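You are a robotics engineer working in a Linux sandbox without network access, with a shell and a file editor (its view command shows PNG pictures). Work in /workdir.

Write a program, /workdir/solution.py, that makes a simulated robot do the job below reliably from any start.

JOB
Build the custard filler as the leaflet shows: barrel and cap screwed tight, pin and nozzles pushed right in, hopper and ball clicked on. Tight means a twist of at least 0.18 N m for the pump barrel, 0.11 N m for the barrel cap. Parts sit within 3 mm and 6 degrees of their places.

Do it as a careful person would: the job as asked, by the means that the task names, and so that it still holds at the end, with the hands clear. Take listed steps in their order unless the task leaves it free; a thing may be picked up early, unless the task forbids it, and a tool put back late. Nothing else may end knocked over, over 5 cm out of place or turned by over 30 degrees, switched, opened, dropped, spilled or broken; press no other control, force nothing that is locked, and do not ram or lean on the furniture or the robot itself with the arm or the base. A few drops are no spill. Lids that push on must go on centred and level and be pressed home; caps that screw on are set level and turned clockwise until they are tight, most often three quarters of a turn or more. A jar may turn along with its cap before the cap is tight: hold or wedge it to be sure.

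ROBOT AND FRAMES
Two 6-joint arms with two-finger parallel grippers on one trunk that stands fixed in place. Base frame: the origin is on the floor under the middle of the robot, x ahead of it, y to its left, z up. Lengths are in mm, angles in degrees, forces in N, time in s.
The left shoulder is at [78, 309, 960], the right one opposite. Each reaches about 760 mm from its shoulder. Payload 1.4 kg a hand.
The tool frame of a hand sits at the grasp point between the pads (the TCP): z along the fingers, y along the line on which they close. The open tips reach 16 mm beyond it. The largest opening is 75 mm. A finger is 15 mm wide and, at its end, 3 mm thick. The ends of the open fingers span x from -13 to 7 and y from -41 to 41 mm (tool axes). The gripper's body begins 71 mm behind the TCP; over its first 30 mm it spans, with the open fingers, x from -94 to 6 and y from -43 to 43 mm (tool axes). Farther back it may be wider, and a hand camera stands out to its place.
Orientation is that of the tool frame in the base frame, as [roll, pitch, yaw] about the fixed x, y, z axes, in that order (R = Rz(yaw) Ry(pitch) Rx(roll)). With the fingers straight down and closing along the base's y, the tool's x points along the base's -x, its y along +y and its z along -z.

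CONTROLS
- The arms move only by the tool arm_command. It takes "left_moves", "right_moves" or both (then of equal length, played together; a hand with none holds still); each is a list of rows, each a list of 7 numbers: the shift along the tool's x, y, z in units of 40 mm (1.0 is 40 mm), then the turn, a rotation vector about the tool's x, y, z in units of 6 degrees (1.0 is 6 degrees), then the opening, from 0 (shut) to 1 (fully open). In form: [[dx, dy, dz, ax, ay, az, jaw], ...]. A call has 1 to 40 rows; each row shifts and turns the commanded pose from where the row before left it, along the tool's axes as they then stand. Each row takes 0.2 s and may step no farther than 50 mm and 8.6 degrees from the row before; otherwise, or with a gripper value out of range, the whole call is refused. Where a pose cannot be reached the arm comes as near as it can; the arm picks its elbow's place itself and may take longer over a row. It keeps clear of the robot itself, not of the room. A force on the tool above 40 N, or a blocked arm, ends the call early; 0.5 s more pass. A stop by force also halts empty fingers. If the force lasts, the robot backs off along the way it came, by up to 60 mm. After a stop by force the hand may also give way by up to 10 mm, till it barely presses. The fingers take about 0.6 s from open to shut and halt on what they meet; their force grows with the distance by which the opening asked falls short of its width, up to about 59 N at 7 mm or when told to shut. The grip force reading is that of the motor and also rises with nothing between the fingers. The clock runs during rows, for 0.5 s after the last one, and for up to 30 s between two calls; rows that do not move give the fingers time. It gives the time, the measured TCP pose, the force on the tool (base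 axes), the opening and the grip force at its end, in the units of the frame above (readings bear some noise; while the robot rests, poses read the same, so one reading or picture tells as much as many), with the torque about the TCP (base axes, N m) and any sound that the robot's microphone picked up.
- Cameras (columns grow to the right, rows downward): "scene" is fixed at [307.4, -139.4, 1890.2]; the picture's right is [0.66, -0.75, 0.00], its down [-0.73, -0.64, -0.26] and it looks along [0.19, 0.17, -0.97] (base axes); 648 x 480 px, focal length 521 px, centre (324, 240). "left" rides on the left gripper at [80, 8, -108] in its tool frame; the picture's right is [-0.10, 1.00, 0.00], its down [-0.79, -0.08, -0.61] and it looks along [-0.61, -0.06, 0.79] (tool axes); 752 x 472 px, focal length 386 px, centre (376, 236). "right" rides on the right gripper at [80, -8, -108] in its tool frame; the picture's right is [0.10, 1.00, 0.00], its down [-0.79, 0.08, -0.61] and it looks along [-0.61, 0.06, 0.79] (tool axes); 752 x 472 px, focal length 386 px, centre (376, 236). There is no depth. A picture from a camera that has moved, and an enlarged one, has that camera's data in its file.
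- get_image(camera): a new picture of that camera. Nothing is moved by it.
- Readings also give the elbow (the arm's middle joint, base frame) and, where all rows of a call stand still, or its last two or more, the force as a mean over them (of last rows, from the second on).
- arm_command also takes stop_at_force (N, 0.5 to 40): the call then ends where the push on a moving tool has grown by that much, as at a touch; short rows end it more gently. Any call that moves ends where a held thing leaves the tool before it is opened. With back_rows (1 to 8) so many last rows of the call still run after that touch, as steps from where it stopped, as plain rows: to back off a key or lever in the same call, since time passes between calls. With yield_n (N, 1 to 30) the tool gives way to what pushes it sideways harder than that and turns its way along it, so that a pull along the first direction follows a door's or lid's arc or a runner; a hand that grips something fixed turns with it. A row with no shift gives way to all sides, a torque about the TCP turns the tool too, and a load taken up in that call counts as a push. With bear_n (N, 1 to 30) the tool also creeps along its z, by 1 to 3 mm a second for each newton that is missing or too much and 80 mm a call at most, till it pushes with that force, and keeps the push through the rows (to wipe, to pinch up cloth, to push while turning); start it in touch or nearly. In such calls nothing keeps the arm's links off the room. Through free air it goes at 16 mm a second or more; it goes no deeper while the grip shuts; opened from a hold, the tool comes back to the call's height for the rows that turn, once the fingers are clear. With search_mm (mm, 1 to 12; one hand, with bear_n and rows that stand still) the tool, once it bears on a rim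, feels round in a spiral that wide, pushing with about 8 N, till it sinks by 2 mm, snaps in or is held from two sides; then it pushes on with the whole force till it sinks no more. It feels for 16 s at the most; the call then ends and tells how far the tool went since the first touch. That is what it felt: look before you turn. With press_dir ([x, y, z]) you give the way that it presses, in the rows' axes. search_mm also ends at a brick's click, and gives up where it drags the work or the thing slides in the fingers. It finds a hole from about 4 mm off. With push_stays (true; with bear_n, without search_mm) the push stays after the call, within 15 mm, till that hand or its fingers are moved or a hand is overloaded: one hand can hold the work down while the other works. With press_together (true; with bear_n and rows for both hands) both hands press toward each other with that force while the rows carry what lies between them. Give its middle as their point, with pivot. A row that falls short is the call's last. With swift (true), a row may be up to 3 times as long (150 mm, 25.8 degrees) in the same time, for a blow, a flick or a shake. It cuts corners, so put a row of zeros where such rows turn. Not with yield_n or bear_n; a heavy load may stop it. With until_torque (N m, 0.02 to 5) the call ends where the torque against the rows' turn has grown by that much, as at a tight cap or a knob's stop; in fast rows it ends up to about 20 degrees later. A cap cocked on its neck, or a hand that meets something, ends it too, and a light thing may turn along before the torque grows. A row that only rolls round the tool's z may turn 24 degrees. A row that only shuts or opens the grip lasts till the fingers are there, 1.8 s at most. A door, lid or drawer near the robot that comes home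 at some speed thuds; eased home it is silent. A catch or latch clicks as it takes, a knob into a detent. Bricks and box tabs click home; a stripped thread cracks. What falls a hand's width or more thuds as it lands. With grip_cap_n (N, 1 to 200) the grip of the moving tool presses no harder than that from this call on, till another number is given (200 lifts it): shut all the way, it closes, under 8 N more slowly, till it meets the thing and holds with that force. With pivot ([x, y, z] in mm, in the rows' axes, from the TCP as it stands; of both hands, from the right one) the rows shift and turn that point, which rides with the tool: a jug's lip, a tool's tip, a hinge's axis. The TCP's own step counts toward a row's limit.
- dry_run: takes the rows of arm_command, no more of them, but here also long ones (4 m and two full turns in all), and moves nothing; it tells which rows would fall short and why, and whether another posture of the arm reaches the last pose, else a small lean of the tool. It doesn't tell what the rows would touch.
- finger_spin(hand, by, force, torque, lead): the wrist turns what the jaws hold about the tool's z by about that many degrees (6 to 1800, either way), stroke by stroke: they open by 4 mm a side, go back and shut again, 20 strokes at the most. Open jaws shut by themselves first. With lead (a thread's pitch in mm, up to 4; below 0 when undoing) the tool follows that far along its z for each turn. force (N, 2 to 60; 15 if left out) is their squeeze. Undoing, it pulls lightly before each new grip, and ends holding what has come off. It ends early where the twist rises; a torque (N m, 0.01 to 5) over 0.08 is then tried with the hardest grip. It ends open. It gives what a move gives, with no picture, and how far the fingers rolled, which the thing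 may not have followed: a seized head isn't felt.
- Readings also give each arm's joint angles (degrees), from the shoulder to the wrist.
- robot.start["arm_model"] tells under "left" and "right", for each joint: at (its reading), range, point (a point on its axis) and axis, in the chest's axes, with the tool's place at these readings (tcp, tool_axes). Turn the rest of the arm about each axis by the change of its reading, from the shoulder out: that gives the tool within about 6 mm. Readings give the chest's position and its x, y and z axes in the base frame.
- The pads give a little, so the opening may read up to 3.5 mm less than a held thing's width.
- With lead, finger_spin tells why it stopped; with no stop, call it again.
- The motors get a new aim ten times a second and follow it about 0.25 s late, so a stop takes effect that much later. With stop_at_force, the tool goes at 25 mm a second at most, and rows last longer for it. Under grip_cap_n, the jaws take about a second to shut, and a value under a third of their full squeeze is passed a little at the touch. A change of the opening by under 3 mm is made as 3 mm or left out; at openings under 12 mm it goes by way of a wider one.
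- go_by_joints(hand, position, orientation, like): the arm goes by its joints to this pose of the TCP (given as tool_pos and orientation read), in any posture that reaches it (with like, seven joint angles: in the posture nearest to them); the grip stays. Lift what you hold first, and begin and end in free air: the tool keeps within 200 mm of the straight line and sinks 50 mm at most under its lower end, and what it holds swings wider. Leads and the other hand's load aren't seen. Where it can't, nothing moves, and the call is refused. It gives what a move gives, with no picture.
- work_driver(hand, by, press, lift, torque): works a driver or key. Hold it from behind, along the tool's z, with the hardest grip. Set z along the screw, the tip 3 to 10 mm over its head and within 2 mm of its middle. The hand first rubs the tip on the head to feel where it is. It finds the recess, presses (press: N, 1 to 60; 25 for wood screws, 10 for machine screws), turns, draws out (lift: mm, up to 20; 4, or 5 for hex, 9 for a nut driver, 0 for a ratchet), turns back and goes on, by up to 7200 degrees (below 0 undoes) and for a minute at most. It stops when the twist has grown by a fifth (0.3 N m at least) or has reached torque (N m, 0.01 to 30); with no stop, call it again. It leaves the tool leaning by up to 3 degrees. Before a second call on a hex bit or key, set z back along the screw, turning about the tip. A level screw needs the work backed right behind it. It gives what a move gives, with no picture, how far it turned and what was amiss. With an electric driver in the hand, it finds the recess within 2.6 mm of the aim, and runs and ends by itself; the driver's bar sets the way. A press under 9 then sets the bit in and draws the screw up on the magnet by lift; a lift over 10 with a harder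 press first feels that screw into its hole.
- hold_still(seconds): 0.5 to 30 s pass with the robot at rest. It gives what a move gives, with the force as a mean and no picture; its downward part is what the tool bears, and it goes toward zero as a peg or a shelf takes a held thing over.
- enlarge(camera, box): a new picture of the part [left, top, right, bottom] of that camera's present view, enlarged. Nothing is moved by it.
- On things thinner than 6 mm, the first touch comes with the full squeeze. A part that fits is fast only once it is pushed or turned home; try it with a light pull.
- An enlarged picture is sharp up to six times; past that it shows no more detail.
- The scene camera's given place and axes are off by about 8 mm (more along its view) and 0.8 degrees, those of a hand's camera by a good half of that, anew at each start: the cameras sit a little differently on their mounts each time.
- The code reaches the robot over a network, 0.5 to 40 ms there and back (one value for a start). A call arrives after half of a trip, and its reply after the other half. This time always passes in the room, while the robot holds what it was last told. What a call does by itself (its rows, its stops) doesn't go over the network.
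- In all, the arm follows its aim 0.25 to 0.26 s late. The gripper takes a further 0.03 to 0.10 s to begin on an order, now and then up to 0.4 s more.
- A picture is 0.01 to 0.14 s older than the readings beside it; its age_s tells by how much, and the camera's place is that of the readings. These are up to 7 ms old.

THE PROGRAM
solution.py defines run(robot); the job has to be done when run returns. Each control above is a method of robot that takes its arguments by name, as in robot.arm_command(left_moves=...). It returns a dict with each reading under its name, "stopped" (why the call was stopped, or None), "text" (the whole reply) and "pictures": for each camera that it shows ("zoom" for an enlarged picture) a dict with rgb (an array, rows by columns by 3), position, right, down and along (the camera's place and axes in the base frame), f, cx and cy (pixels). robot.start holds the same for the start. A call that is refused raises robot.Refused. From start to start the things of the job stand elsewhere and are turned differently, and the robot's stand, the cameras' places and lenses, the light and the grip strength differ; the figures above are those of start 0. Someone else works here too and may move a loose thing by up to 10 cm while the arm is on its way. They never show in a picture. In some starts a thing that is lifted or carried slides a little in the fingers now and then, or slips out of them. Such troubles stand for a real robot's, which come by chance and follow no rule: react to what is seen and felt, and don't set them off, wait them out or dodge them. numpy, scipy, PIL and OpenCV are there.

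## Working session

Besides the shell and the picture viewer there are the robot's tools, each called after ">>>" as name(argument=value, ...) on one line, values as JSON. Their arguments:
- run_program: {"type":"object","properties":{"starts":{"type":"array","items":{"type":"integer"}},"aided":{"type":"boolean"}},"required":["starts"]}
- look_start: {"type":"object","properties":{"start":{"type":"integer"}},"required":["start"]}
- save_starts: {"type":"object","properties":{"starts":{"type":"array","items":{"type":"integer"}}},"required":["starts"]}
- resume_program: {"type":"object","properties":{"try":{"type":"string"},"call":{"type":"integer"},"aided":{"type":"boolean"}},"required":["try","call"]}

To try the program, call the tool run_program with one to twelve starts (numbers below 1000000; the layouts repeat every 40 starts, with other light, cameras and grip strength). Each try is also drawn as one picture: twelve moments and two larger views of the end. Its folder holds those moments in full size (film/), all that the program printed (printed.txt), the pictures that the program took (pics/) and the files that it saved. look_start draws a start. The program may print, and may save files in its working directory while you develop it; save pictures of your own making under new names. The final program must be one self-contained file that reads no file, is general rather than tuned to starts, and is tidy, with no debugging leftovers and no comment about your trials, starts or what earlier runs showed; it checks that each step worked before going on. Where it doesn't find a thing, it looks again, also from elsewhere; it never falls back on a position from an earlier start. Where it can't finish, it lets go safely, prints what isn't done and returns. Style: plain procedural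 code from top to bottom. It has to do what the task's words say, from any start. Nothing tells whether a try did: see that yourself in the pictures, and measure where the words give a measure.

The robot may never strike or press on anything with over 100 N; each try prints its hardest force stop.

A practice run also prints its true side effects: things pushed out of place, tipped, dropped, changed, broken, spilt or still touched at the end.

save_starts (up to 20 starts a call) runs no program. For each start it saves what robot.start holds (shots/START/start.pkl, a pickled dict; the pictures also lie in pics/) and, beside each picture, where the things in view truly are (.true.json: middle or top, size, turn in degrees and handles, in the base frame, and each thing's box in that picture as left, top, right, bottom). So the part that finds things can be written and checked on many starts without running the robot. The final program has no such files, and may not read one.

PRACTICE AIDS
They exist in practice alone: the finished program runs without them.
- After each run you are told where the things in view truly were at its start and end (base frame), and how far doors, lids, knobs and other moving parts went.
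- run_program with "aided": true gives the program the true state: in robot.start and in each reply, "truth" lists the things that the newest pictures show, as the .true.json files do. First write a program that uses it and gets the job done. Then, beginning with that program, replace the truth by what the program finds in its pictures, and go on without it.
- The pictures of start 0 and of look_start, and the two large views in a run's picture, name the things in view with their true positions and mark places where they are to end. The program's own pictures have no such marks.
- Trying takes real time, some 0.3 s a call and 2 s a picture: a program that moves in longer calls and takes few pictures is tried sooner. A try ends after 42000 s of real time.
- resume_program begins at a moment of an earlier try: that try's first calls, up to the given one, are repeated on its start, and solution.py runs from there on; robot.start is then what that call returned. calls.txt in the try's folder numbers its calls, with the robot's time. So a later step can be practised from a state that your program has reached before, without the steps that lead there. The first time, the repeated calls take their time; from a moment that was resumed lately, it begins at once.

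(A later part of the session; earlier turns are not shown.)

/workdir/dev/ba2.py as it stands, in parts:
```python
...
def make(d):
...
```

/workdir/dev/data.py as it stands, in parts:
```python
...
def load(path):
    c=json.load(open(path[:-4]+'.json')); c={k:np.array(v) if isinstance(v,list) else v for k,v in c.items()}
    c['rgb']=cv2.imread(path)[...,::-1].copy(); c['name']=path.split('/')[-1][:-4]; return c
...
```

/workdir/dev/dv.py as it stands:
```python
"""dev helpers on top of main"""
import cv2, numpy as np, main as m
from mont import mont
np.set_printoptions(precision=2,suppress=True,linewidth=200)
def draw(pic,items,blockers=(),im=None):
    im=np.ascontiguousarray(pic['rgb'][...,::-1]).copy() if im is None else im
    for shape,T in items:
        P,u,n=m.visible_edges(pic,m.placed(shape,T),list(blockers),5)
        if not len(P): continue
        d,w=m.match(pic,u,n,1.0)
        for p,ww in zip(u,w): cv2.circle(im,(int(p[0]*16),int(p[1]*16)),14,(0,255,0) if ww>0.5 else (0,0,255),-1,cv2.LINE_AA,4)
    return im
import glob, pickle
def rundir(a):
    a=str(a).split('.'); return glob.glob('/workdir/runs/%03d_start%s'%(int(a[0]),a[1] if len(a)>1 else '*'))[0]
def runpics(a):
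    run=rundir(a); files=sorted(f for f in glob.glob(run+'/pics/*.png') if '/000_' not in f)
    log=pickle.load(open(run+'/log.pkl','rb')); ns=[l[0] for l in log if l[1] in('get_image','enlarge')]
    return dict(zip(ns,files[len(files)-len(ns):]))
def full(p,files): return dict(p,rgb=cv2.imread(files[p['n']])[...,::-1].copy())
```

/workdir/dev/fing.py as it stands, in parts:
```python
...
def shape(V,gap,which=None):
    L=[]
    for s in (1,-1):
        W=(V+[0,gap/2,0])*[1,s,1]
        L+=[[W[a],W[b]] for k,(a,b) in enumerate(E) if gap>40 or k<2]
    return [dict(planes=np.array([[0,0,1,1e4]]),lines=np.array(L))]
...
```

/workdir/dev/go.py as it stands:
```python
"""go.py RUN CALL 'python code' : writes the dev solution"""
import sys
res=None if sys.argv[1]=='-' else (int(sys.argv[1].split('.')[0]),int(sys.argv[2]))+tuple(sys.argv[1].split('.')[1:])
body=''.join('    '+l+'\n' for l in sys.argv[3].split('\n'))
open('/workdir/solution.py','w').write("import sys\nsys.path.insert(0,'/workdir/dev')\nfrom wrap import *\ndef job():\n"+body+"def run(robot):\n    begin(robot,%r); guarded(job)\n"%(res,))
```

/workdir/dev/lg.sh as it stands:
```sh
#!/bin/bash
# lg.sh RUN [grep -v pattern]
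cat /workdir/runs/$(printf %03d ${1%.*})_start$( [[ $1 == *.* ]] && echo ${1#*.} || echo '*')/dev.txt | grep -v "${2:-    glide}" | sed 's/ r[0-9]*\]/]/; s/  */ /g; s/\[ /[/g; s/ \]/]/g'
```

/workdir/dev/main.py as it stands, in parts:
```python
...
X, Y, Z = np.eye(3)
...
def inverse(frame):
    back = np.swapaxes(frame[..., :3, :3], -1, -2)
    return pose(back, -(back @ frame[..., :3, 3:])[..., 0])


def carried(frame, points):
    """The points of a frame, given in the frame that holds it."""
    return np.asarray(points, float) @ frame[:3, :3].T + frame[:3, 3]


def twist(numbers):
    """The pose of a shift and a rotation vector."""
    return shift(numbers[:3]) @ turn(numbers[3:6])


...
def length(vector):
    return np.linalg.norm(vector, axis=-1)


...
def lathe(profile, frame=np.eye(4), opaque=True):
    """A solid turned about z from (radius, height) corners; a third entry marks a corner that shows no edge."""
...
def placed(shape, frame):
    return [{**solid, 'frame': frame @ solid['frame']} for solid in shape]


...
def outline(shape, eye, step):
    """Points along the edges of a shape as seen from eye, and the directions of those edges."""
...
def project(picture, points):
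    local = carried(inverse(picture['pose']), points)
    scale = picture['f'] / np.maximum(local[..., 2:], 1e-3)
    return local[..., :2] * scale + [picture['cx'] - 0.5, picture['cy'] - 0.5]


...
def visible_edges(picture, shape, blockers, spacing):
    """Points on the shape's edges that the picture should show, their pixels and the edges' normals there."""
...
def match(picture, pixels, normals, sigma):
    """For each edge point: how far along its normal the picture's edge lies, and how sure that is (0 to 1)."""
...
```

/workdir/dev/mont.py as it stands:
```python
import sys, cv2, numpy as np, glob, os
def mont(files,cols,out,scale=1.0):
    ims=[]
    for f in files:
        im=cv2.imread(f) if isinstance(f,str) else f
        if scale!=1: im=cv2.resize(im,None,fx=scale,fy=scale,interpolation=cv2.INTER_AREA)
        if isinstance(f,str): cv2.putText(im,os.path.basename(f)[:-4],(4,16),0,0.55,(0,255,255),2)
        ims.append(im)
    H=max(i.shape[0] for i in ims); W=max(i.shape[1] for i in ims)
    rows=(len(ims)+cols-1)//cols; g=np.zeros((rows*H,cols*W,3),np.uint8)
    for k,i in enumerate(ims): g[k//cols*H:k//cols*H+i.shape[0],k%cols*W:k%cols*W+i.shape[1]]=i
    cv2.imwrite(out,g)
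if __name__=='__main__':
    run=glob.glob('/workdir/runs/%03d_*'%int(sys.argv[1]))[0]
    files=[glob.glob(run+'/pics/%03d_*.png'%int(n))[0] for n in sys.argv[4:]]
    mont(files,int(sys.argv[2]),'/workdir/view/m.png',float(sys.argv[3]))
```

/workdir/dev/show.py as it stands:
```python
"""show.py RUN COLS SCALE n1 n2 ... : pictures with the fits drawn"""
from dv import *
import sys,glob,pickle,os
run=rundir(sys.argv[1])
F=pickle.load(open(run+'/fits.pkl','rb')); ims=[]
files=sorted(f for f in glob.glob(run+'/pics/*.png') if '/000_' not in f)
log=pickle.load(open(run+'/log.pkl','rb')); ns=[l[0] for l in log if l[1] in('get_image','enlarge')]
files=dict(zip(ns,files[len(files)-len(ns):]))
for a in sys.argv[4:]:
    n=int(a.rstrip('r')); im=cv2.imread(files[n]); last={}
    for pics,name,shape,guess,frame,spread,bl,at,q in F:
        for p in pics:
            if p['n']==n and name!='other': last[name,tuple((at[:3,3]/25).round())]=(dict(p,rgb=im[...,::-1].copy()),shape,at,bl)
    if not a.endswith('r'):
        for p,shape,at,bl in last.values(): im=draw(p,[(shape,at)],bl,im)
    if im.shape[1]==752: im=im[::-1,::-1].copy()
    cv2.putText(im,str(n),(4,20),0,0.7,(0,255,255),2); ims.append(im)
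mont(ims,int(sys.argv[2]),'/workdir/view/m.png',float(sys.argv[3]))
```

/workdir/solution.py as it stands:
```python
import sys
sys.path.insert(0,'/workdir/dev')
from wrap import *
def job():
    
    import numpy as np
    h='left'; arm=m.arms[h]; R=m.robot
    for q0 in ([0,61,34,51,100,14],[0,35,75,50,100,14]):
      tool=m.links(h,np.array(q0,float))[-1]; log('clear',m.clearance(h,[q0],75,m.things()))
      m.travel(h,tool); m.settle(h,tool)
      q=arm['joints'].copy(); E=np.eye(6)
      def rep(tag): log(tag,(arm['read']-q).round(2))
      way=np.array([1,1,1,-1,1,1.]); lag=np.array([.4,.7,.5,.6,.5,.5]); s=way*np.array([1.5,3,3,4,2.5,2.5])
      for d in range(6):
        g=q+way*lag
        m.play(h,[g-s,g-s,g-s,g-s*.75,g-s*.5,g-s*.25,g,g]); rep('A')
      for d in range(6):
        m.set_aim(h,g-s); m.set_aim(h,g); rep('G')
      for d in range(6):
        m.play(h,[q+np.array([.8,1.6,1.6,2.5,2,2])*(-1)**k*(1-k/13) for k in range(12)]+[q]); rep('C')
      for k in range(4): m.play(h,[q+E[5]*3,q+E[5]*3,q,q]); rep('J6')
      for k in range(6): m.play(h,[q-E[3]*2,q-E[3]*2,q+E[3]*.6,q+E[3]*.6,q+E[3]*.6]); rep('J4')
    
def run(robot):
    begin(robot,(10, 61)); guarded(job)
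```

>>> resume_program(try="010_start0", call=61)

```text
start 0: the program ran to its end; ended at 222 s after 75 calls; force stops 0; side effects: none; picture: runs/019_start0/film.png
truly, at the start (base frame, mm): filler body middle [510.0, 40.0, 855.0], turned -91.0 degrees; valve cone middle [428.0, 288.0, 764.0], turned -91.0 degrees; seal ring middle [429.0, 448.0, 763.0], turned -91.0 degrees; valve cone middle [427.0, 228.0, 764.0], turned -91.0 degrees; seal ring middle [428.0, 363.0, 763.0], turned -91.0 degrees; return spring middle [558.0, -153.0, 767.0], turned -91.0 degrees; piston middle [517.0, 258.0, 788.0], turned -91.0 degrees; dose collar middle [558.0, -223.0, 759.0], turned -91.0 degrees; pump handle middle [642.0, -334.0, 776.0], turned -91.0 degrees; pivot pin middle [460.0, -307.0, 772.0], turned -91.0 degrees; drip catcher middle [643.0, -184.0, 761.0], turned -91.0 degrees; filling nozzle middle [458.0, -162.0, 772.0], turned -91.0 degrees; filling nozzle middle [458.0, -232.0, 772.0], turned -91.0 degrees; hopper top middle [628.0, 276.0, 767.0], turned -91.0 degrees; pump barrel middle [519.0, 438.0, 789.0], turned -91.0 degrees; barrel cap middle [518.0, 348.0, 761.0], turned -91.0 degrees
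truly, at the end (base frame, mm): filler body middle [510.0, 40.0, 855.0], turned -91.0 degrees; valve cone middle [428.0, 288.0, 764.0], turned -91.0 degrees; seal ring middle [429.0, 448.0, 763.0], turned -91.0 degrees; valve cone middle [427.0, 228.0, 764.0], turned -91.0 degrees; seal ring middle [428.0, 363.0, 763.0], turned -91.0 degrees; return spring middle [558.0, -153.0, 767.0], turned -91.0 degrees; piston middle [517.0, 258.0, 788.0], turned -91.0 degrees; dose collar middle [558.0, -223.0, 759.0], turned -91.0 degrees; pump handle middle [642.0, -334.0, 776.0], turned -91.0 degrees; pivot pin middle [460.0, -307.0, 772.0], turned -91.0 degrees; drip catcher middle [643.0, -184.0, 761.0], turned -91.0 degrees; filling nozzle middle [458.0, -162.0, 772.0], turned -91.0 degrees; filling nozzle middle [458.0, -232.0, 772.0], turned -91.0 degrees; hopper top middle [628.0, 276.0, 767.0], turned -91.0 degrees; pump barrel middle [519.0, 438.0, 789.0], turned -91.0 degrees; barrel cap middle [518.0, 348.0, 761.0], turned -91.0 degrees
```

```bash
cd /workdir/dev; ./lg.sh 19 | cut -d']' -f2- > /tmp/x; head -1 /tmp/x;  tail -n +2 /tmp/x | head -28 > /tmp/x1; sed -n 30p /tmp/x; tail -28 /tmp/x | paste /tmp/x1 -
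```

```text
 clear [29.69]
 clear [36.]
 A [-0.08 0.26 -0.92 0.51 0.05 -0.13]	 A [-0.05 -0.39 0.32 -0.14 0.23 -0.16]
 A [-0.08 0.31 -0.79 0.71 -0.17 -0.13]	 A [-0. -0.15 0.12 -0.02 0.2 0.11]
 A [-0.08 -0.44 2.12 -1.34 -0.09 -0.13]	 A [-0.08 0.11 -0.01 0.13 0.22 0.14]
 A [0.06 -0.42 0.53 -0.44 0.22 0.1]	 A [-0.1 0.08 -0.17 0.1 0.23 0.02]
 A [-0.03 -0.78 1.11 -0.39 -0.06 -0.1]	 A [0.02 -0.33 0.05 -0.26 0.15 0.05]
 A [-0.07 -0.43 0.72 -0.44 0.07 -0.21]	 A [0.02 -0.22 0.2 -0.13 -0.04 0.12]
 G [-0.15 -0.61 0.09 0. 0.14 0.47]	 G [-0.08 -0.5 0.1 -0.4 0.13 0.03]
 G [-0.02 -0.54 -0.76 0.18 0.32 0.38]	 G [-0.03 -0.3 -0.37 -0.02 0.16 0.16]
 G [-0.13 -1.3 2.18 -1.71 0.24 0.19]	 G [-0.18 -0.52 -0.13 -0.26 -0.09 0.07]
 G [-0.05 -0.21 0.11 -0.37 0.49 0.08]	 G [-0.05 -0.41 -0.24 -0.18 0.21 0.05]
 G [-0.09 -0.68 -0.39 -0.38 0.34 0.14]	 G [-0.04 -0.54 0.27 -0.56 0.34 0.24]
 G [-0.12 -1.07 0.65 -1.04 0.15 0.17]	 G [0.04 -0.57 0.3 -0.65 0.26 -0.01]
 C [-0.05 0.58 -1.37 0.57 -0.17 -0.21]	 C [-0.09 0.02 0.6 -0.17 -0.16 -0.1]
 C [0.06 0.28 0.23 -0.26 0.12 -0.03]	 C [-0.01 0.19 0.02 0.08 0.06 0.13]
 C [0.03 -0.22 0.9 -0.36 -0.01 -0.03]	 C [0.04 0.3 -0.59 0.16 0.02 0.18]
 C [0. -0.36 1.15 -0.75 0. -0.03]	 C [-0.02 0.5 -0.53 0.22 0.12 0.12]
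 C [0.12 -0.04 1.01 -0.46 0.07 -0.02]	 C [-0.11 0.61 -0.64 0.31 0.01 0.13]
 C [0.08 -0.42 1.12 -0.55 0.02 -0.03]	 C [-0.09 0.18 -0.35 0.41 -0.19 0.13]
 J6 [0.02 -0.4 0.62 0.04 -0.03 0.4]	 J6 [0.06 0.15 -0.47 0.5 0.04 0.87]
 J6 [-0.05 -0.45 0.41 0.05 -0.1 0.26]	 J6 [-0.03 0.19 -0.51 0.47 -0.08 0.59]
 J6 [0.05 -0.24 0.3 0.04 -0.01 0.4]	 J6 [0.03 0.23 -0.61 0.62 -0.07 0.72]
 J6 [0.07 -0.15 -0.41 0.73 0.02 0.37]	 J6 [-0.03 0.23 -0.61 0.56 0.03 0.63]
 J4 [-0.06 -0.4 0.24 0.65 -0.01 0.17]	 J4 [0.03 0.24 -0.63 0.71 0.03 0.54]
 J4 [0.03 -0.47 1.2 0.25 -0.06 0.16]	 J4 [0. 0.21 -0.6 0.56 0.01 0.32]
 J4 [0.05 -0.38 0.53 0.03 0.01 0.19]	 J4 [-0.04 0.23 -0.59 0.45 0.03 0.29]
 J4 [0.07 -0.26 0.3 -0.03 0.02 0.18]	 J4 [0.01 0.24 -0.61 0.54 0.05 0.27]
 J4 [0.05 -0.29 0.24 0.56 0.04 0.17]	 J4 [0.01 0.23 -0.81 0.96 0.11 0.23]
 J4 [0.02 -0.07 -0.94 1.17 0.05 0.17]	 J4 [0.06 0.22 -0.88 0.91 0.15 0.3]
```

```bash
cd /workdir/dev; cat > /tmp/a.py <<'E'
import pickle,sys,numpy as np
sys.path.insert(0,'/workdir/dev')
import main as m
np.set_printoptions(precision=2,suppress=True,linewidth=200)
L=pickle.load(open('/workdir/runs/019_start0/log.pkl','rb'))
n=len(L); 
for end in (n-37,n):
    S=L[end-34:end]
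    for tag,rs in (('A',S[:6]),('G',S[7:18:2]),('C',S[18:24]),('J6',S[24:28]),('J4',S[28:])):
        P=np.array([r[3]['left_tool_pos'] for r in rs]); O=np.array([r[3]['left_orientation'] for r in rs])%360
        print(tag,rs[0][1],P.std(0,ddof=1),O.std(0,ddof=1),(P-P.mean(0)).T.round(1).tolist())
E
python3 /tmp/a.py
```

```text
A arm_command [0.81 0.48 3.16] [0.08 0.27 0.12] [[1.1, -0.1, -0.9, 0.8, -0.8, 0.1], [0.5, -0.1, 0.2, -0.7, -0.3, 0.5], [2.0, 0.2, -6.3, 1.7, 1.7, 0.6]]
G go_by_joints [1.16 0.39 3.47] [0.25 0.41 0.21] [[-1.4, 0.3, -0.9, -0.6, 1.5, 1.1], [0.0, -0.8, 0.2, 0.2, 0.2, -0.1], [-0.9, 3.3, -3.7, -4.3, 3.4, 2.2]]
C arm_command [1.07 0.46 2.16] [0.14 0.21 0.06] [[1.9, 0.3, -0.8, 0.0, -1.0, -0.6], [0.5, 0.1, 0.1, 0.4, -0.7, -0.4], [3.7, -1.5, -0.3, 0.2, -2.6, 0.7]]
J6 arm_command [0.38 0.45 1.22] [0.06 0.08 0.06] [[-0.5, 0.1, 0.4, -0.1], [0.0, 0.6, -0.3, -0.4], [-1.1, 0.6, -0.8, 1.5]]
J4 arm_command [1.35 0.5  2.3 ] [0.12 0.33 0.08] [[-0.7, -2.1, 0.8, 1.7, -0.4, 0.7], [0.9, -0.2, -0.3, -0.5, -0.2, 0.2], [0.6, -3.7, -0.3, 0.1, -0.3, 3.5]]
A arm_command [0.7  0.69 1.18] [0.13 0.24 0.1 ] [[-0.6, -0.2, -0.5, 0.3, 1.3, -0.1], [0.5, -0.2, 0.4, 0.7, -0.5, -1.1], [0.7, -0.2, -1.7, -0.5, 1.8, -0.1]]
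G go_by_joints [0.24 0.28 0.61] [0.15 0.08 0.14] [[-0.3, 0.1, 0.2, 0.3, -0.2, -0.1], [0.1, -0.3, 0.3, 0.1, 0.2, -0.4], [-0.3, 0.2, 0.8, 0.5, -0.7, -0.6]]
C arm_command [1.48 0.43 1.35] [0.12 0.2  0.12] [[-2.4, -0.9, 1.6, 0.9, 0.9, -0.4], [0.1, -0.1, -0.7, 0.2, 0.6, -0.1], [-2.0, -0.4, 1.8, -0.1, -0.5, 1.2]]
J6 arm_command [0.17 0.45 0.08] [0.05 0.05 0.13] [[-0.2, 0.1, -0.0, 0.2], [-0.4, 0.2, -0.4, 0.5], [0.0, -0.1, 0.0, 0.1]]
J4 arm_command [0.39 0.29 0.58] [0.1  0.1  0.11] [[-0.3, 0.1, 0.5, 0.2, -0.6, -0.1], [-0.4, -0.0, 0.4, -0.0, 0.3, -0.1], [-0.4, -0.2, -0.3, -0.4, 0.5, 1.0]]
```

```bash
cd /workdir/dev
python3 - <<'E'
import json,glob
seen={}
for f in glob.glob('/workdir/shots/[0-9]/pics/*.true.json')+glob.glob('/workdir/shots/1[0-9]/pics/*scene*.true.json'):
    d=json.load(open(f)); d=d if isinstance(d,list) else d.get('things',d)
    for x in d: seen.setdefault(x['name'],set()).add(tuple(x.get('size',())))
for k,v in seen.items(): print(k,sorted(v)[:4])
print(x)
E
cat > /tmp/a.py <<'E'
import sys; sys.path.insert(0,'/workdir/dev')
from dv import *
f=runpics(16); ims=[]
for n,b in ((199,(280,100,470,390)),(183,(270,100,480,370)),(177,(290,70,460,290))):
    im=cv2.imread(f[n])[::-1,::-1][b[1]:b[3],b[0]:b[2]]
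    im=(255*(im/255.)**0.6).astype('u1')
    ims.append(cv2.resize(im,None,fx=600/im.shape[0],fy=600/im.shape[0],interpolation=cv2.INTER_CUBIC))
cv2.imwrite('/workdir/view/m.png',np.hstack(ims))
E
python3 /tmp/a.py
```

```text
filler body [(245.0, 170.0, 206.0)]
valve cone [(20.0, 20.0, 25.0)]
seal ring [(48.0, 48.0, 8.0)]
return spring [(32.0, 32.0, 30.0)]
piston [(34.0, 34.0, 73.0)]
dose collar [(26.0, 26.0, 14.0)]
pump handle [(139.0, 16.0, 32.0)]
pivot pin [(18.0, 18.0, 58.0)]
drip catcher [(100.0, 56.0, 18.0)]
filling nozzle [(20.0, 20.0, 84.0)]
hopper top [(108.0, 108.0, 30.0)]
pump barrel [(44.0, 44.0, 75.0)]
barrel cap [(56.0, 56.0, 18.0)]
{'name': 'barrel cap', 'centre': [518.0, 341.0, 761.0], 'size': [56.0, 56.0, 18.0], 'yaw': -91.0, 'tilt': 0, 'foot_top_z': [752.0, 770.0], 'box': [230, 140, 256, 164]}
```

View /workdir/view/m.png

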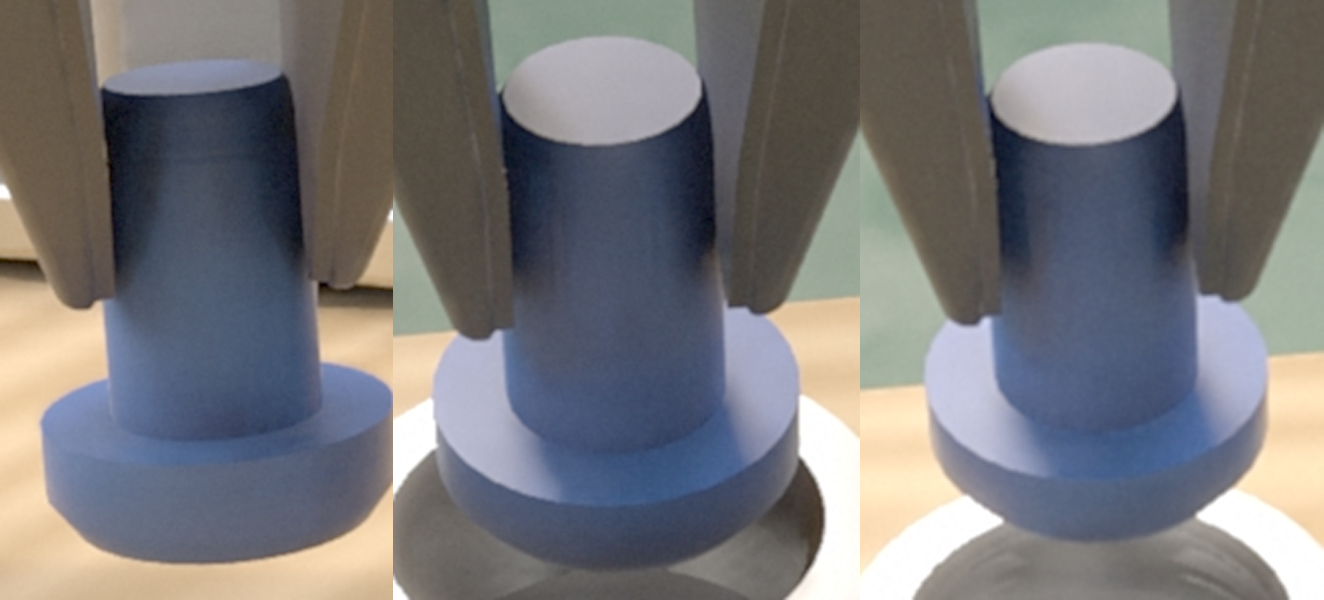

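```bash
cd /workdir/dev; python3 go.py 10 61 "
import numpy as np
for name in ['ring 1','cone 1','barrel','hopper','cap','lid','piston','spring','collar','tray','handle','ball','pin','nozzle 1']:
  part=m.kind(name); mid=m.carried(m.world['loose'][name],part['middle']); h=m.nearer_hand(mid)
  for view in ((190,5,-15),(190,45,25)):
    t=m.viewpoint(h,mid,*view)
    if t is None: continue
    m.travel(h,t); m.play(h,[m.arms[h]['aim']])
    at=m.world['loose'][name]; sk=m.carried(at,part['skin']); p=m.snap(h,np.vstack([sk+10,sk-10]))
    for sp in ([5,5,3,1,1,0 if part['axis'] is m.Z else 2],):
      m.fit([p],part['shape'],at,m.shift(mid),sp,m.things([name]))
"
```

```text
(no output)
```

>>> resume_program(try="010_start0", call=61)

```text
start 0: the program ran to its end; ended at 191 s after 68 calls; force stops 0; side effects: none; picture: runs/020_start0/film.png
truly, at the start (base frame, mm): filler body middle [510.0, 40.0, 855.0], turned -91.0 degrees; valve cone middle [428.0, 288.0, 764.0], turned -91.0 degrees; seal ring middle [429.0, 448.0, 763.0], turned -91.0 degrees; valve cone middle [427.0, 228.0, 764.0], turned -91.0 degrees; seal ring middle [428.0, 363.0, 763.0], turned -91.0 degrees; return spring middle [558.0, -153.0, 767.0], turned -91.0 degrees; piston middle [517.0, 258.0, 788.0], turned -91.0 degrees; dose collar middle [558.0, -223.0, 759.0], turned -91.0 degrees; pump handle middle [642.0, -334.0, 776.0], turned -91.0 degrees; pivot pin middle [460.0, -307.0, 772.0], turned -91.0 degrees; drip catcher middle [643.0, -184.0, 761.0], turned -91.0 degrees; filling nozzle middle [458.0, -162.0, 772.0], turned -91.0 degrees; filling nozzle middle [458.0, -232.0, 772.0], turned -91.0 degrees; hopper top middle [628.0, 276.0, 767.0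], turned -91.0 degrees; pump barrel middle [519.0, 438.0, 789.0], turned -91.0 degrees; barrel cap middle [518.0, 348.0, 761.0], turned -91.0 degrees
truly, at the end (base frame, mm): filler body middle [510.0, 40.0, 855.0], turned -91.0 degrees; valve cone middle [428.0, 288.0, 764.0], turned -91.0 degrees; seal ring middle [429.0, 448.0, 763.0], turned -91.0 degrees; valve cone middle [427.0, 228.0, 764.0], turned -91.0 degrees; seal ring middle [428.0, 363.0, 763.0], turned -91.0 degrees; return spring middle [558.0, -153.0, 767.0], turned -91.0 degrees; piston middle [517.0, 258.0, 788.0], turned -91.0 degrees; dose collar middle [558.0, -223.0, 759.0], turned -91.0 degrees; pump handle middle [642.0, -334.0, 776.0], turned -91.0 degrees; pivot pin middle [460.0, -307.0, 772.0], turned -91.0 degrees; drip catcher middle [643.0, -184.0, 761.0], turned -91.0 degrees; filling nozzle middle [458.0, -162.0, 772.0], turned -91.0 degrees; filling nozzle middle [458.0, -232.0, 772.0], turned -91.0 degrees; hopper top middle [628.0, 276.0, 767.0], turned -91.0 degrees; pump barrel middle [519.0, 438.0, 789.0], turned -91.0 degrees; barrel cap middle [518.0, 348.0, 761.0], turned -91.0 degrees
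```

```bash
cd /workdir/dev; ./lg.sh 20 | cut -d']' -f2- | paste - - 
```

```text
 fit ring [65] q 0.70 d [-8.3 -4.9 3.6 0.1 2.3 0.]	 fit cone [68] q 0.62 d [-3.9 1.7 1.9 -1.3 -1.4 0.]
 fit barrel [71] q 0.73 d [-6.6 -1. 3.5 0.2 1. 0.]	 fit barrel [74] q 0.52 d [-1.4 2.5 2.5 -0.6 2. 0.]
 fit hopper [77] q 0.76 d [-1.7 8.9 -0.7 0.6 0.7 0.]	 fit cap [80] q 0.61 d [-2.7 0.9 1. 0.2 1.4 0.]
 fit cap [83] q 0.72 d [-0.9 -0.3 1.1 0.5 1.2 0.]	 fit lid [86] q 0.56 d [-1.3 3.9 2.3 0.7 0.1 0.]
 fit piston [89] q 0.66 d [-0.5 -0.1 -1.6 -0.2 0. 0.]	 fit piston [92] q 0.63 d [1.4 0.4 1. 0.2 1.1 -0.]
 fit spring [96] q 0.57 d [1.3 -0.8 -2.7 -0.5 -0. -0.]	 fit spring [99] q 0.48 d [0.3 1.9 2.1 -0.1 0.1 0.]
 fit collar [102] q 0.77 d [-1. -0.2 0.5 -0.3 -0.9 -0.]	 fit collar [105] q 0.69 d [0.2 -0.6 1.2 0.2 -0.8 0.]
 fit tray [108] q 0.61 d [6.7 5. -0.8 0.1 -0.6 -0.5]	 fit handle [111] q 0.73 d [-3.1 -4.3 -0. -0.4 -0.5 0.3]
 fit ball [114] q 0.57 d [-1.9 0.2 2.3 0. -0. -0.]	 fit ball [117] q 0.45 d [-0.7 0.4 2.4 0.1 0.1 -0.]
 fit pin [120] q 0.58 d [-1.3 2.4 -3.3 -0. -1.1 1.2]	 fit pin [123] q 0.53 d [0.6 3.4 -0.2 0. 1. 1.3]
 fit nozzle [126] q 0.62 d [-1.8 0.6 1.9 0. 1.1 -1.]	 fit nozzle [129] q 0.60 d [-1.1 -0.7 2.1 0. 0.8 0.1]
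```

```bash
cd /workdir/dev; python3 show.py 20 3 0.8 68 71 74 77 80 83 86 89 92 96 99 102 105 108 111 114 120 123 126 129 65
```

```text
(no output)
```

View /workdir/view/m.png

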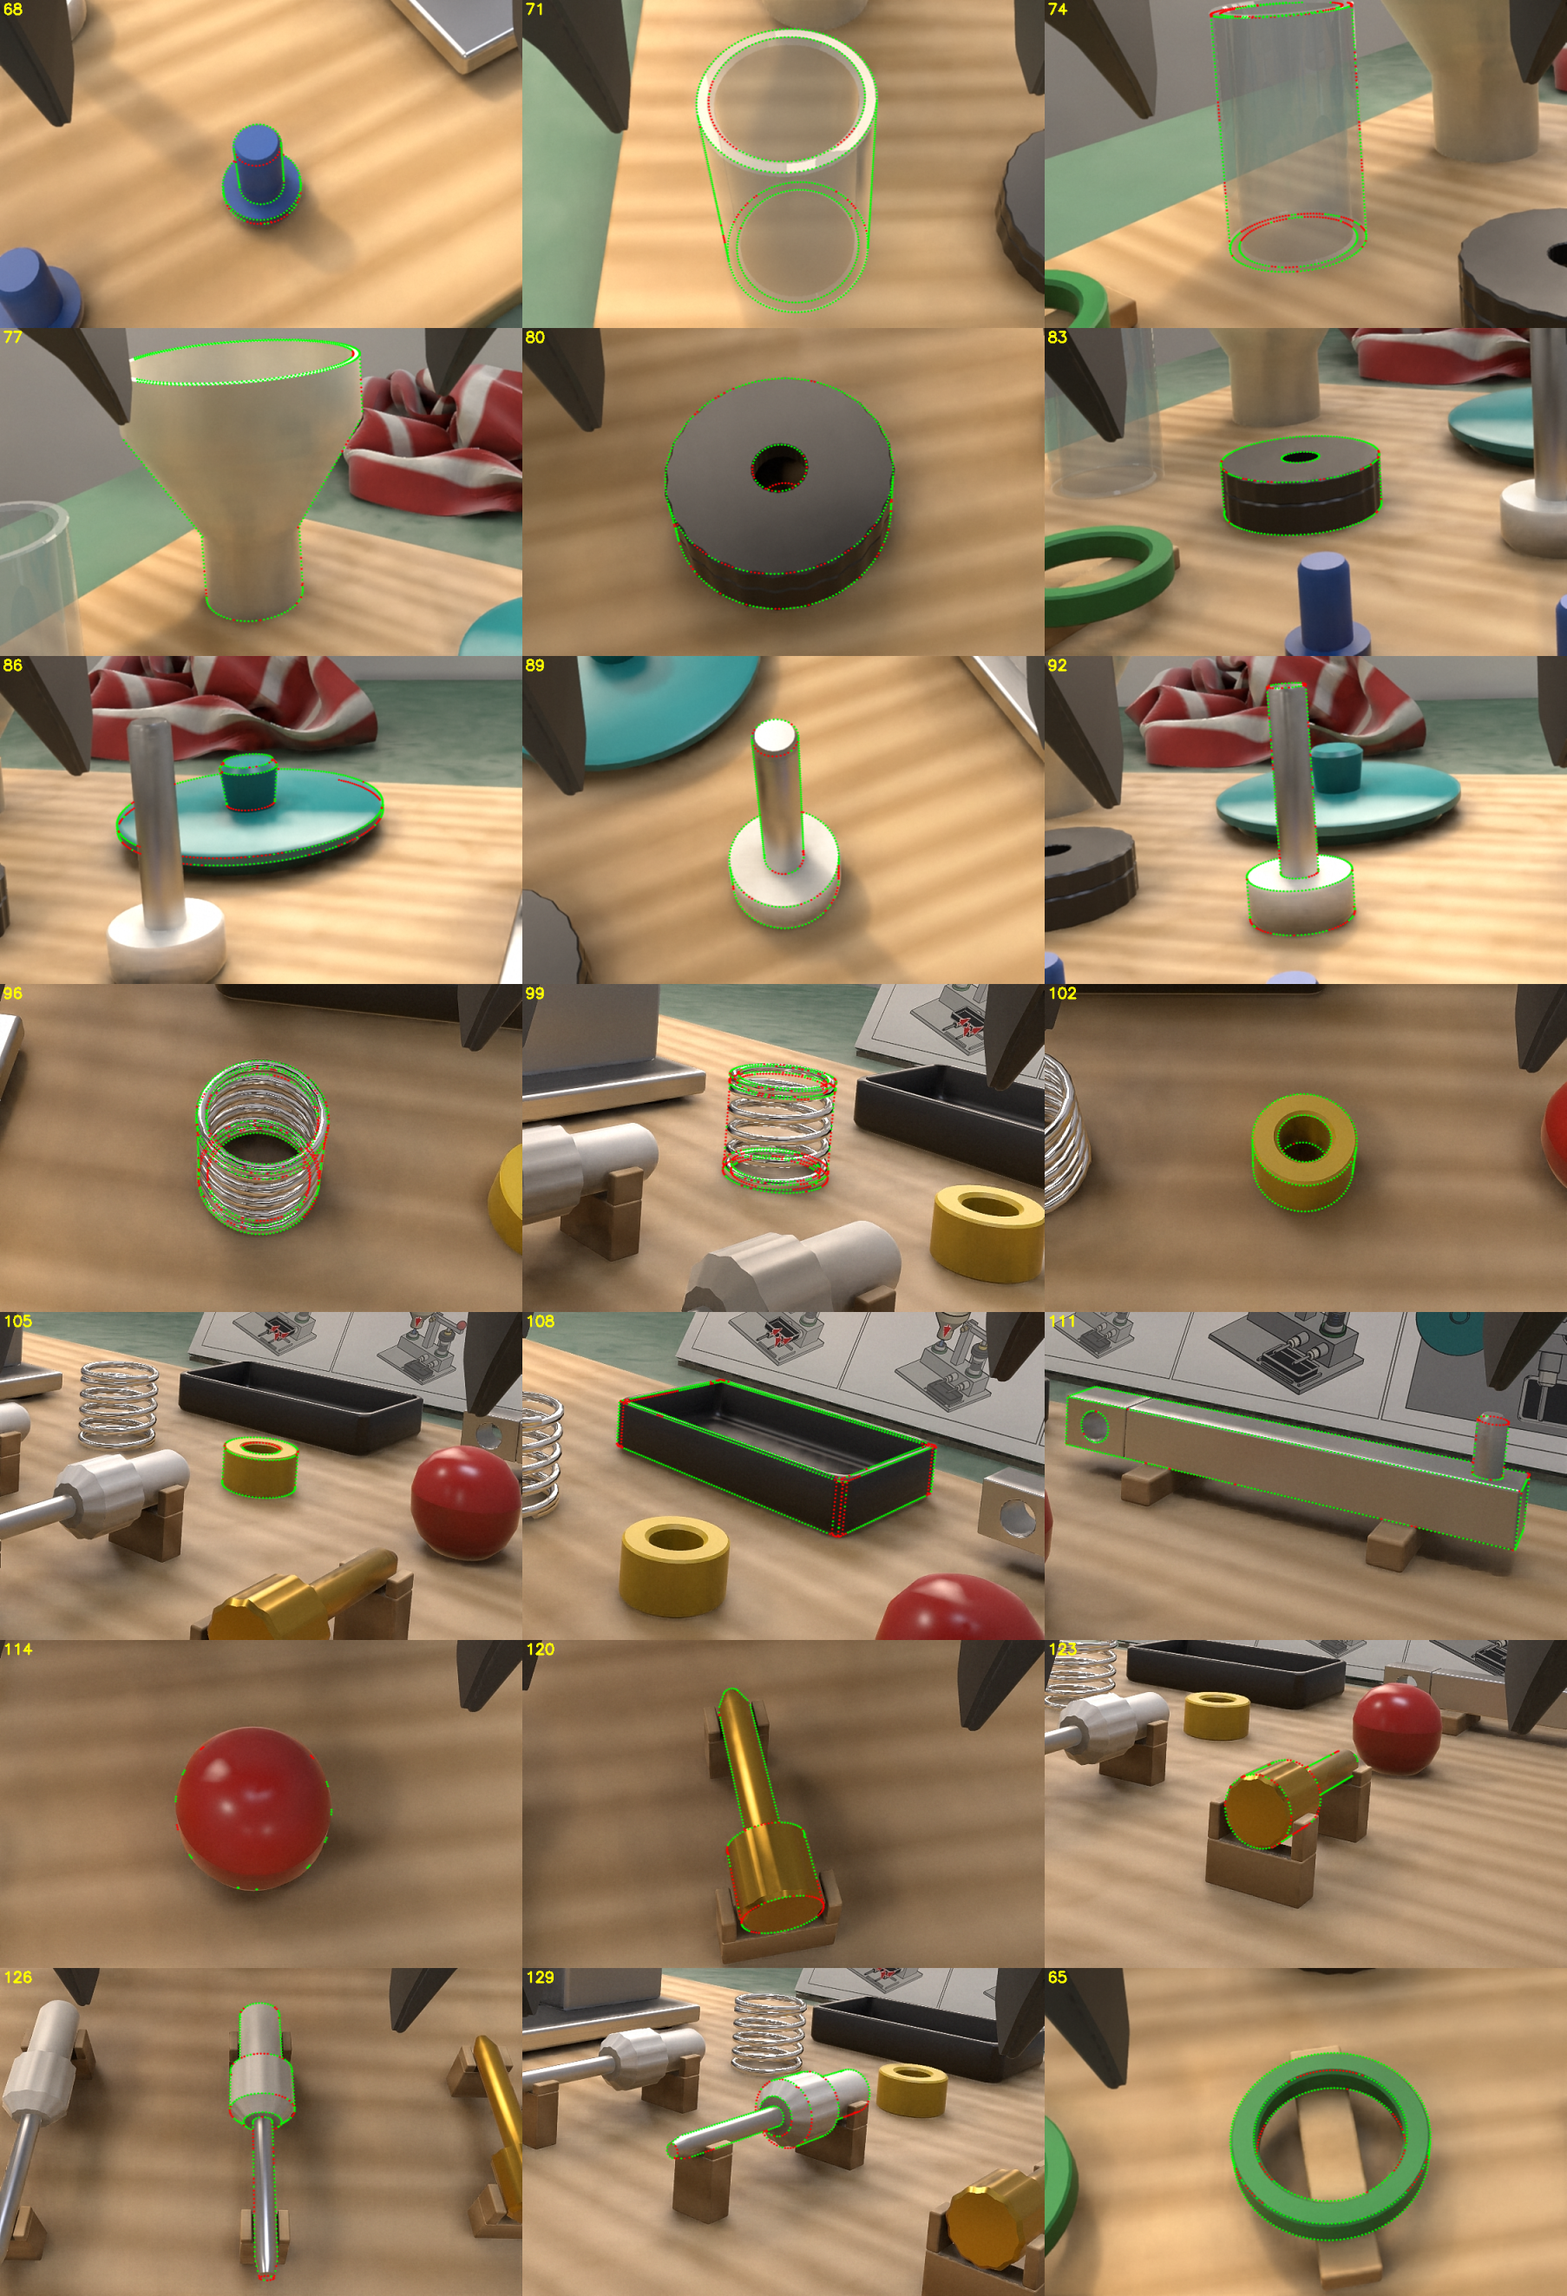

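```bash
cd /workdir/dev; cat > ref.py <<'E'
"""refine model parameters on logged fits"""
from dv import *
import sys
from main import *
def views(runs,name,zoom=True,limit=8):
    out={}
    for r in runs:
        f=runpics(r)
        for pics,nm,shape,guess,frame,spread,bl,at,q in pickle.load(open(rundir(r)+'/fits.pkl','rb')):
            if nm==name and len(pics)==1 and q>0.35 and (pics[0]['f']>500 or not zoom) and pics[0]['n'] in f: out[r,pics[0]['n']]=[full(pics[0],f),at,bl]
    v=list(out.values()); return v[::max(1,len(v)//limit)]
def refine(V,make,p0,sd,show=None):
    p=np.array(p0,float); sd=np.array(sd,float)*np.ones(len(p)); X=np.zeros((len(V),6)); n=len(p); ps=np.array([4,4,4,1.5,1.5,1.5])
    for sig in (3,3,2,2,1.5,1,1,1):
        N=n+6*len(V); H=np.diag(np.r_[1/sd**2,np.tile(1/ps**2,len(V))]); g=-H@np.r_[p-p0,X.ravel()]; Q=[]
        for i,(pic,at,bl) in enumerate(V):
            T=at@twist(X[i]); P,u,nn=visible_edges(pic,placed(make(*p),T),list(bl),4)
            d,w=match(pic,u,nn,sig); J=np.zeros((len(P),N)); Q.append(w.mean())
            for k in range(6):
                J[:,n+6*i+k]=((project(pic,carried(T@twist(0.01*np.eye(6)[k])@inverse(T),P))-u)*nn).sum(1)/0.01
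            from scipy.spatial import cKDTree
            eye=pic['pose'][:3,3]; sh0=placed(make(*p),T); step=4*max(length(carried(sh0[0]['frame'],sh0[0]['middle'])-eye),80)/pic['f']
            for k in range(n):
                P2=outline(placed(make(*(p+0.02*np.eye(n)[k])),T),eye,step)[0]
                j=cKDTree(P2).query(P)[1]; J[:,k]=(((project(pic,P2[j])-u)*nn).sum(1)/0.02).clip(-12,12)
            H+=0.4*J.T@(J*w[:,None]); g+=0.4*J.T@(w*d)
        x=np.linalg.solve(H,g); p+=x[:n]; X+=x[n:].reshape(-1,6)
    print(p.round(2),'sd',np.sqrt(np.diag(np.linalg.inv(H)))[:n].round(2),'q',np.round(Q,2))
    return [draw(pic,[(make(*p),at@twist(X[i]))],bl)[::-1,::-1] for i,(pic,at,bl) in enumerate(V)]
E
cat > /tmp/a.py <<'E'
import sys; sys.path.insert(0,'/workdir/dev')
from ref import *
ims=[]
print('cone'); ims+=refine(views([20,16],'cone'),lambda a,b,c,r,t,u,h:[lathe([(0,0),(a,0),(10,b,1),(10,c),(0,c)]),lathe([(r,c),(r,t,1),(u,h),(0,h)])],[7.8,3,6,6,22,5.2,25],[.5,.5,.3,.3,1,.5,.1])[:2]
print('piston'); ims+=refine(views([20],'piston'),lambda R,a,b,c,r,t,u,h:[lathe([(0,0),(a,0),(R,b,1),(R,c),(0,c)]),lathe([(r,c),(r,t,1),(u,h),(0,h)])],[16.8,15.5,2,14,6,70,5,73],[.2,.5,1,.3,.3,1,.5,.05])
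print('collar'); ims+=refine(views([20],'collar'),lambda a,b,c,r,u,h:[lathe([(r,0.5),(13,a),(13,b),(c,h),(u,h),(r,h-1.3),(r,.5,1)])],[.6,13.3,12.4,7,8.2,14],[.5,.5,.3,.5,.5,.05])
print('barrel'); ims+=refine(views([20],'barrel'),lambda R,r,r2,a,h:[lathe([(r2,a),(R,a),(R,h),(r,h),(r2,a,1)],opaque=False)],[21.9,18.5,18.9,.2,75],[.2,.5,.5,.05,.1])
print('ring'); ims+=refine(views([20,16],'ring',limit=4),lambda a,b,c,r,u,d:[lathe([(r,d),(24,a),(24,b),(c,8),(u,8),(r,d,1)])],[.6,7.3,23.3,18.2,18.7,.5],.4)[:2]
print('cap'); ims+=refine(views([20],'cap'),lambda R,r,a:[lathe([(R,a),(R,18),(r,18),(r,14,1)])],[27.6,6.8,0.2],[.2,.5,.05])
mont(ims,3,'/workdir/view/m.png',0.8)
E
python3 /tmp/a.py
```

```text
cone
[ 8.47  2.04  6.    5.93 22.93  5.11 25.06] sd [0.04 0.07 0.02 0.01 0.6  0.03 0.04] q [0.78 0.79 0.74 0.71 0.73 0.72 0.73 0.72 0.74 0.74 0.74]
piston
[16.5  16.63  2.01 13.8   6.05 70.6   5.17 73.  ] sd [0.05 0.09 0.98 0.08 0.03 0.61 0.06 0.05] q [0.72 0.68]
collar
[ 0.11 13.19 12.46  6.66  7.57 13.99] sd [0.1  0.08 0.04 0.04 0.04 0.05] q [0.79 0.78]
barrel
[21.99 19.37 18.99  0.2  74.98] sd [0.04 0.05 0.05 0.05 0.1 ] q [0.76 0.53]
ring
[ 0.39  7.35 23.46 18.02 18.62  0.39] sd [0.02 0.02 0.02 0.05 0.02 0.04] q [0.79 0.78 0.8  0.79 0.78]
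cap
[27.66  6.91  0.22] sd [0.11 0.05 0.05] q [0.69 0.72]
```

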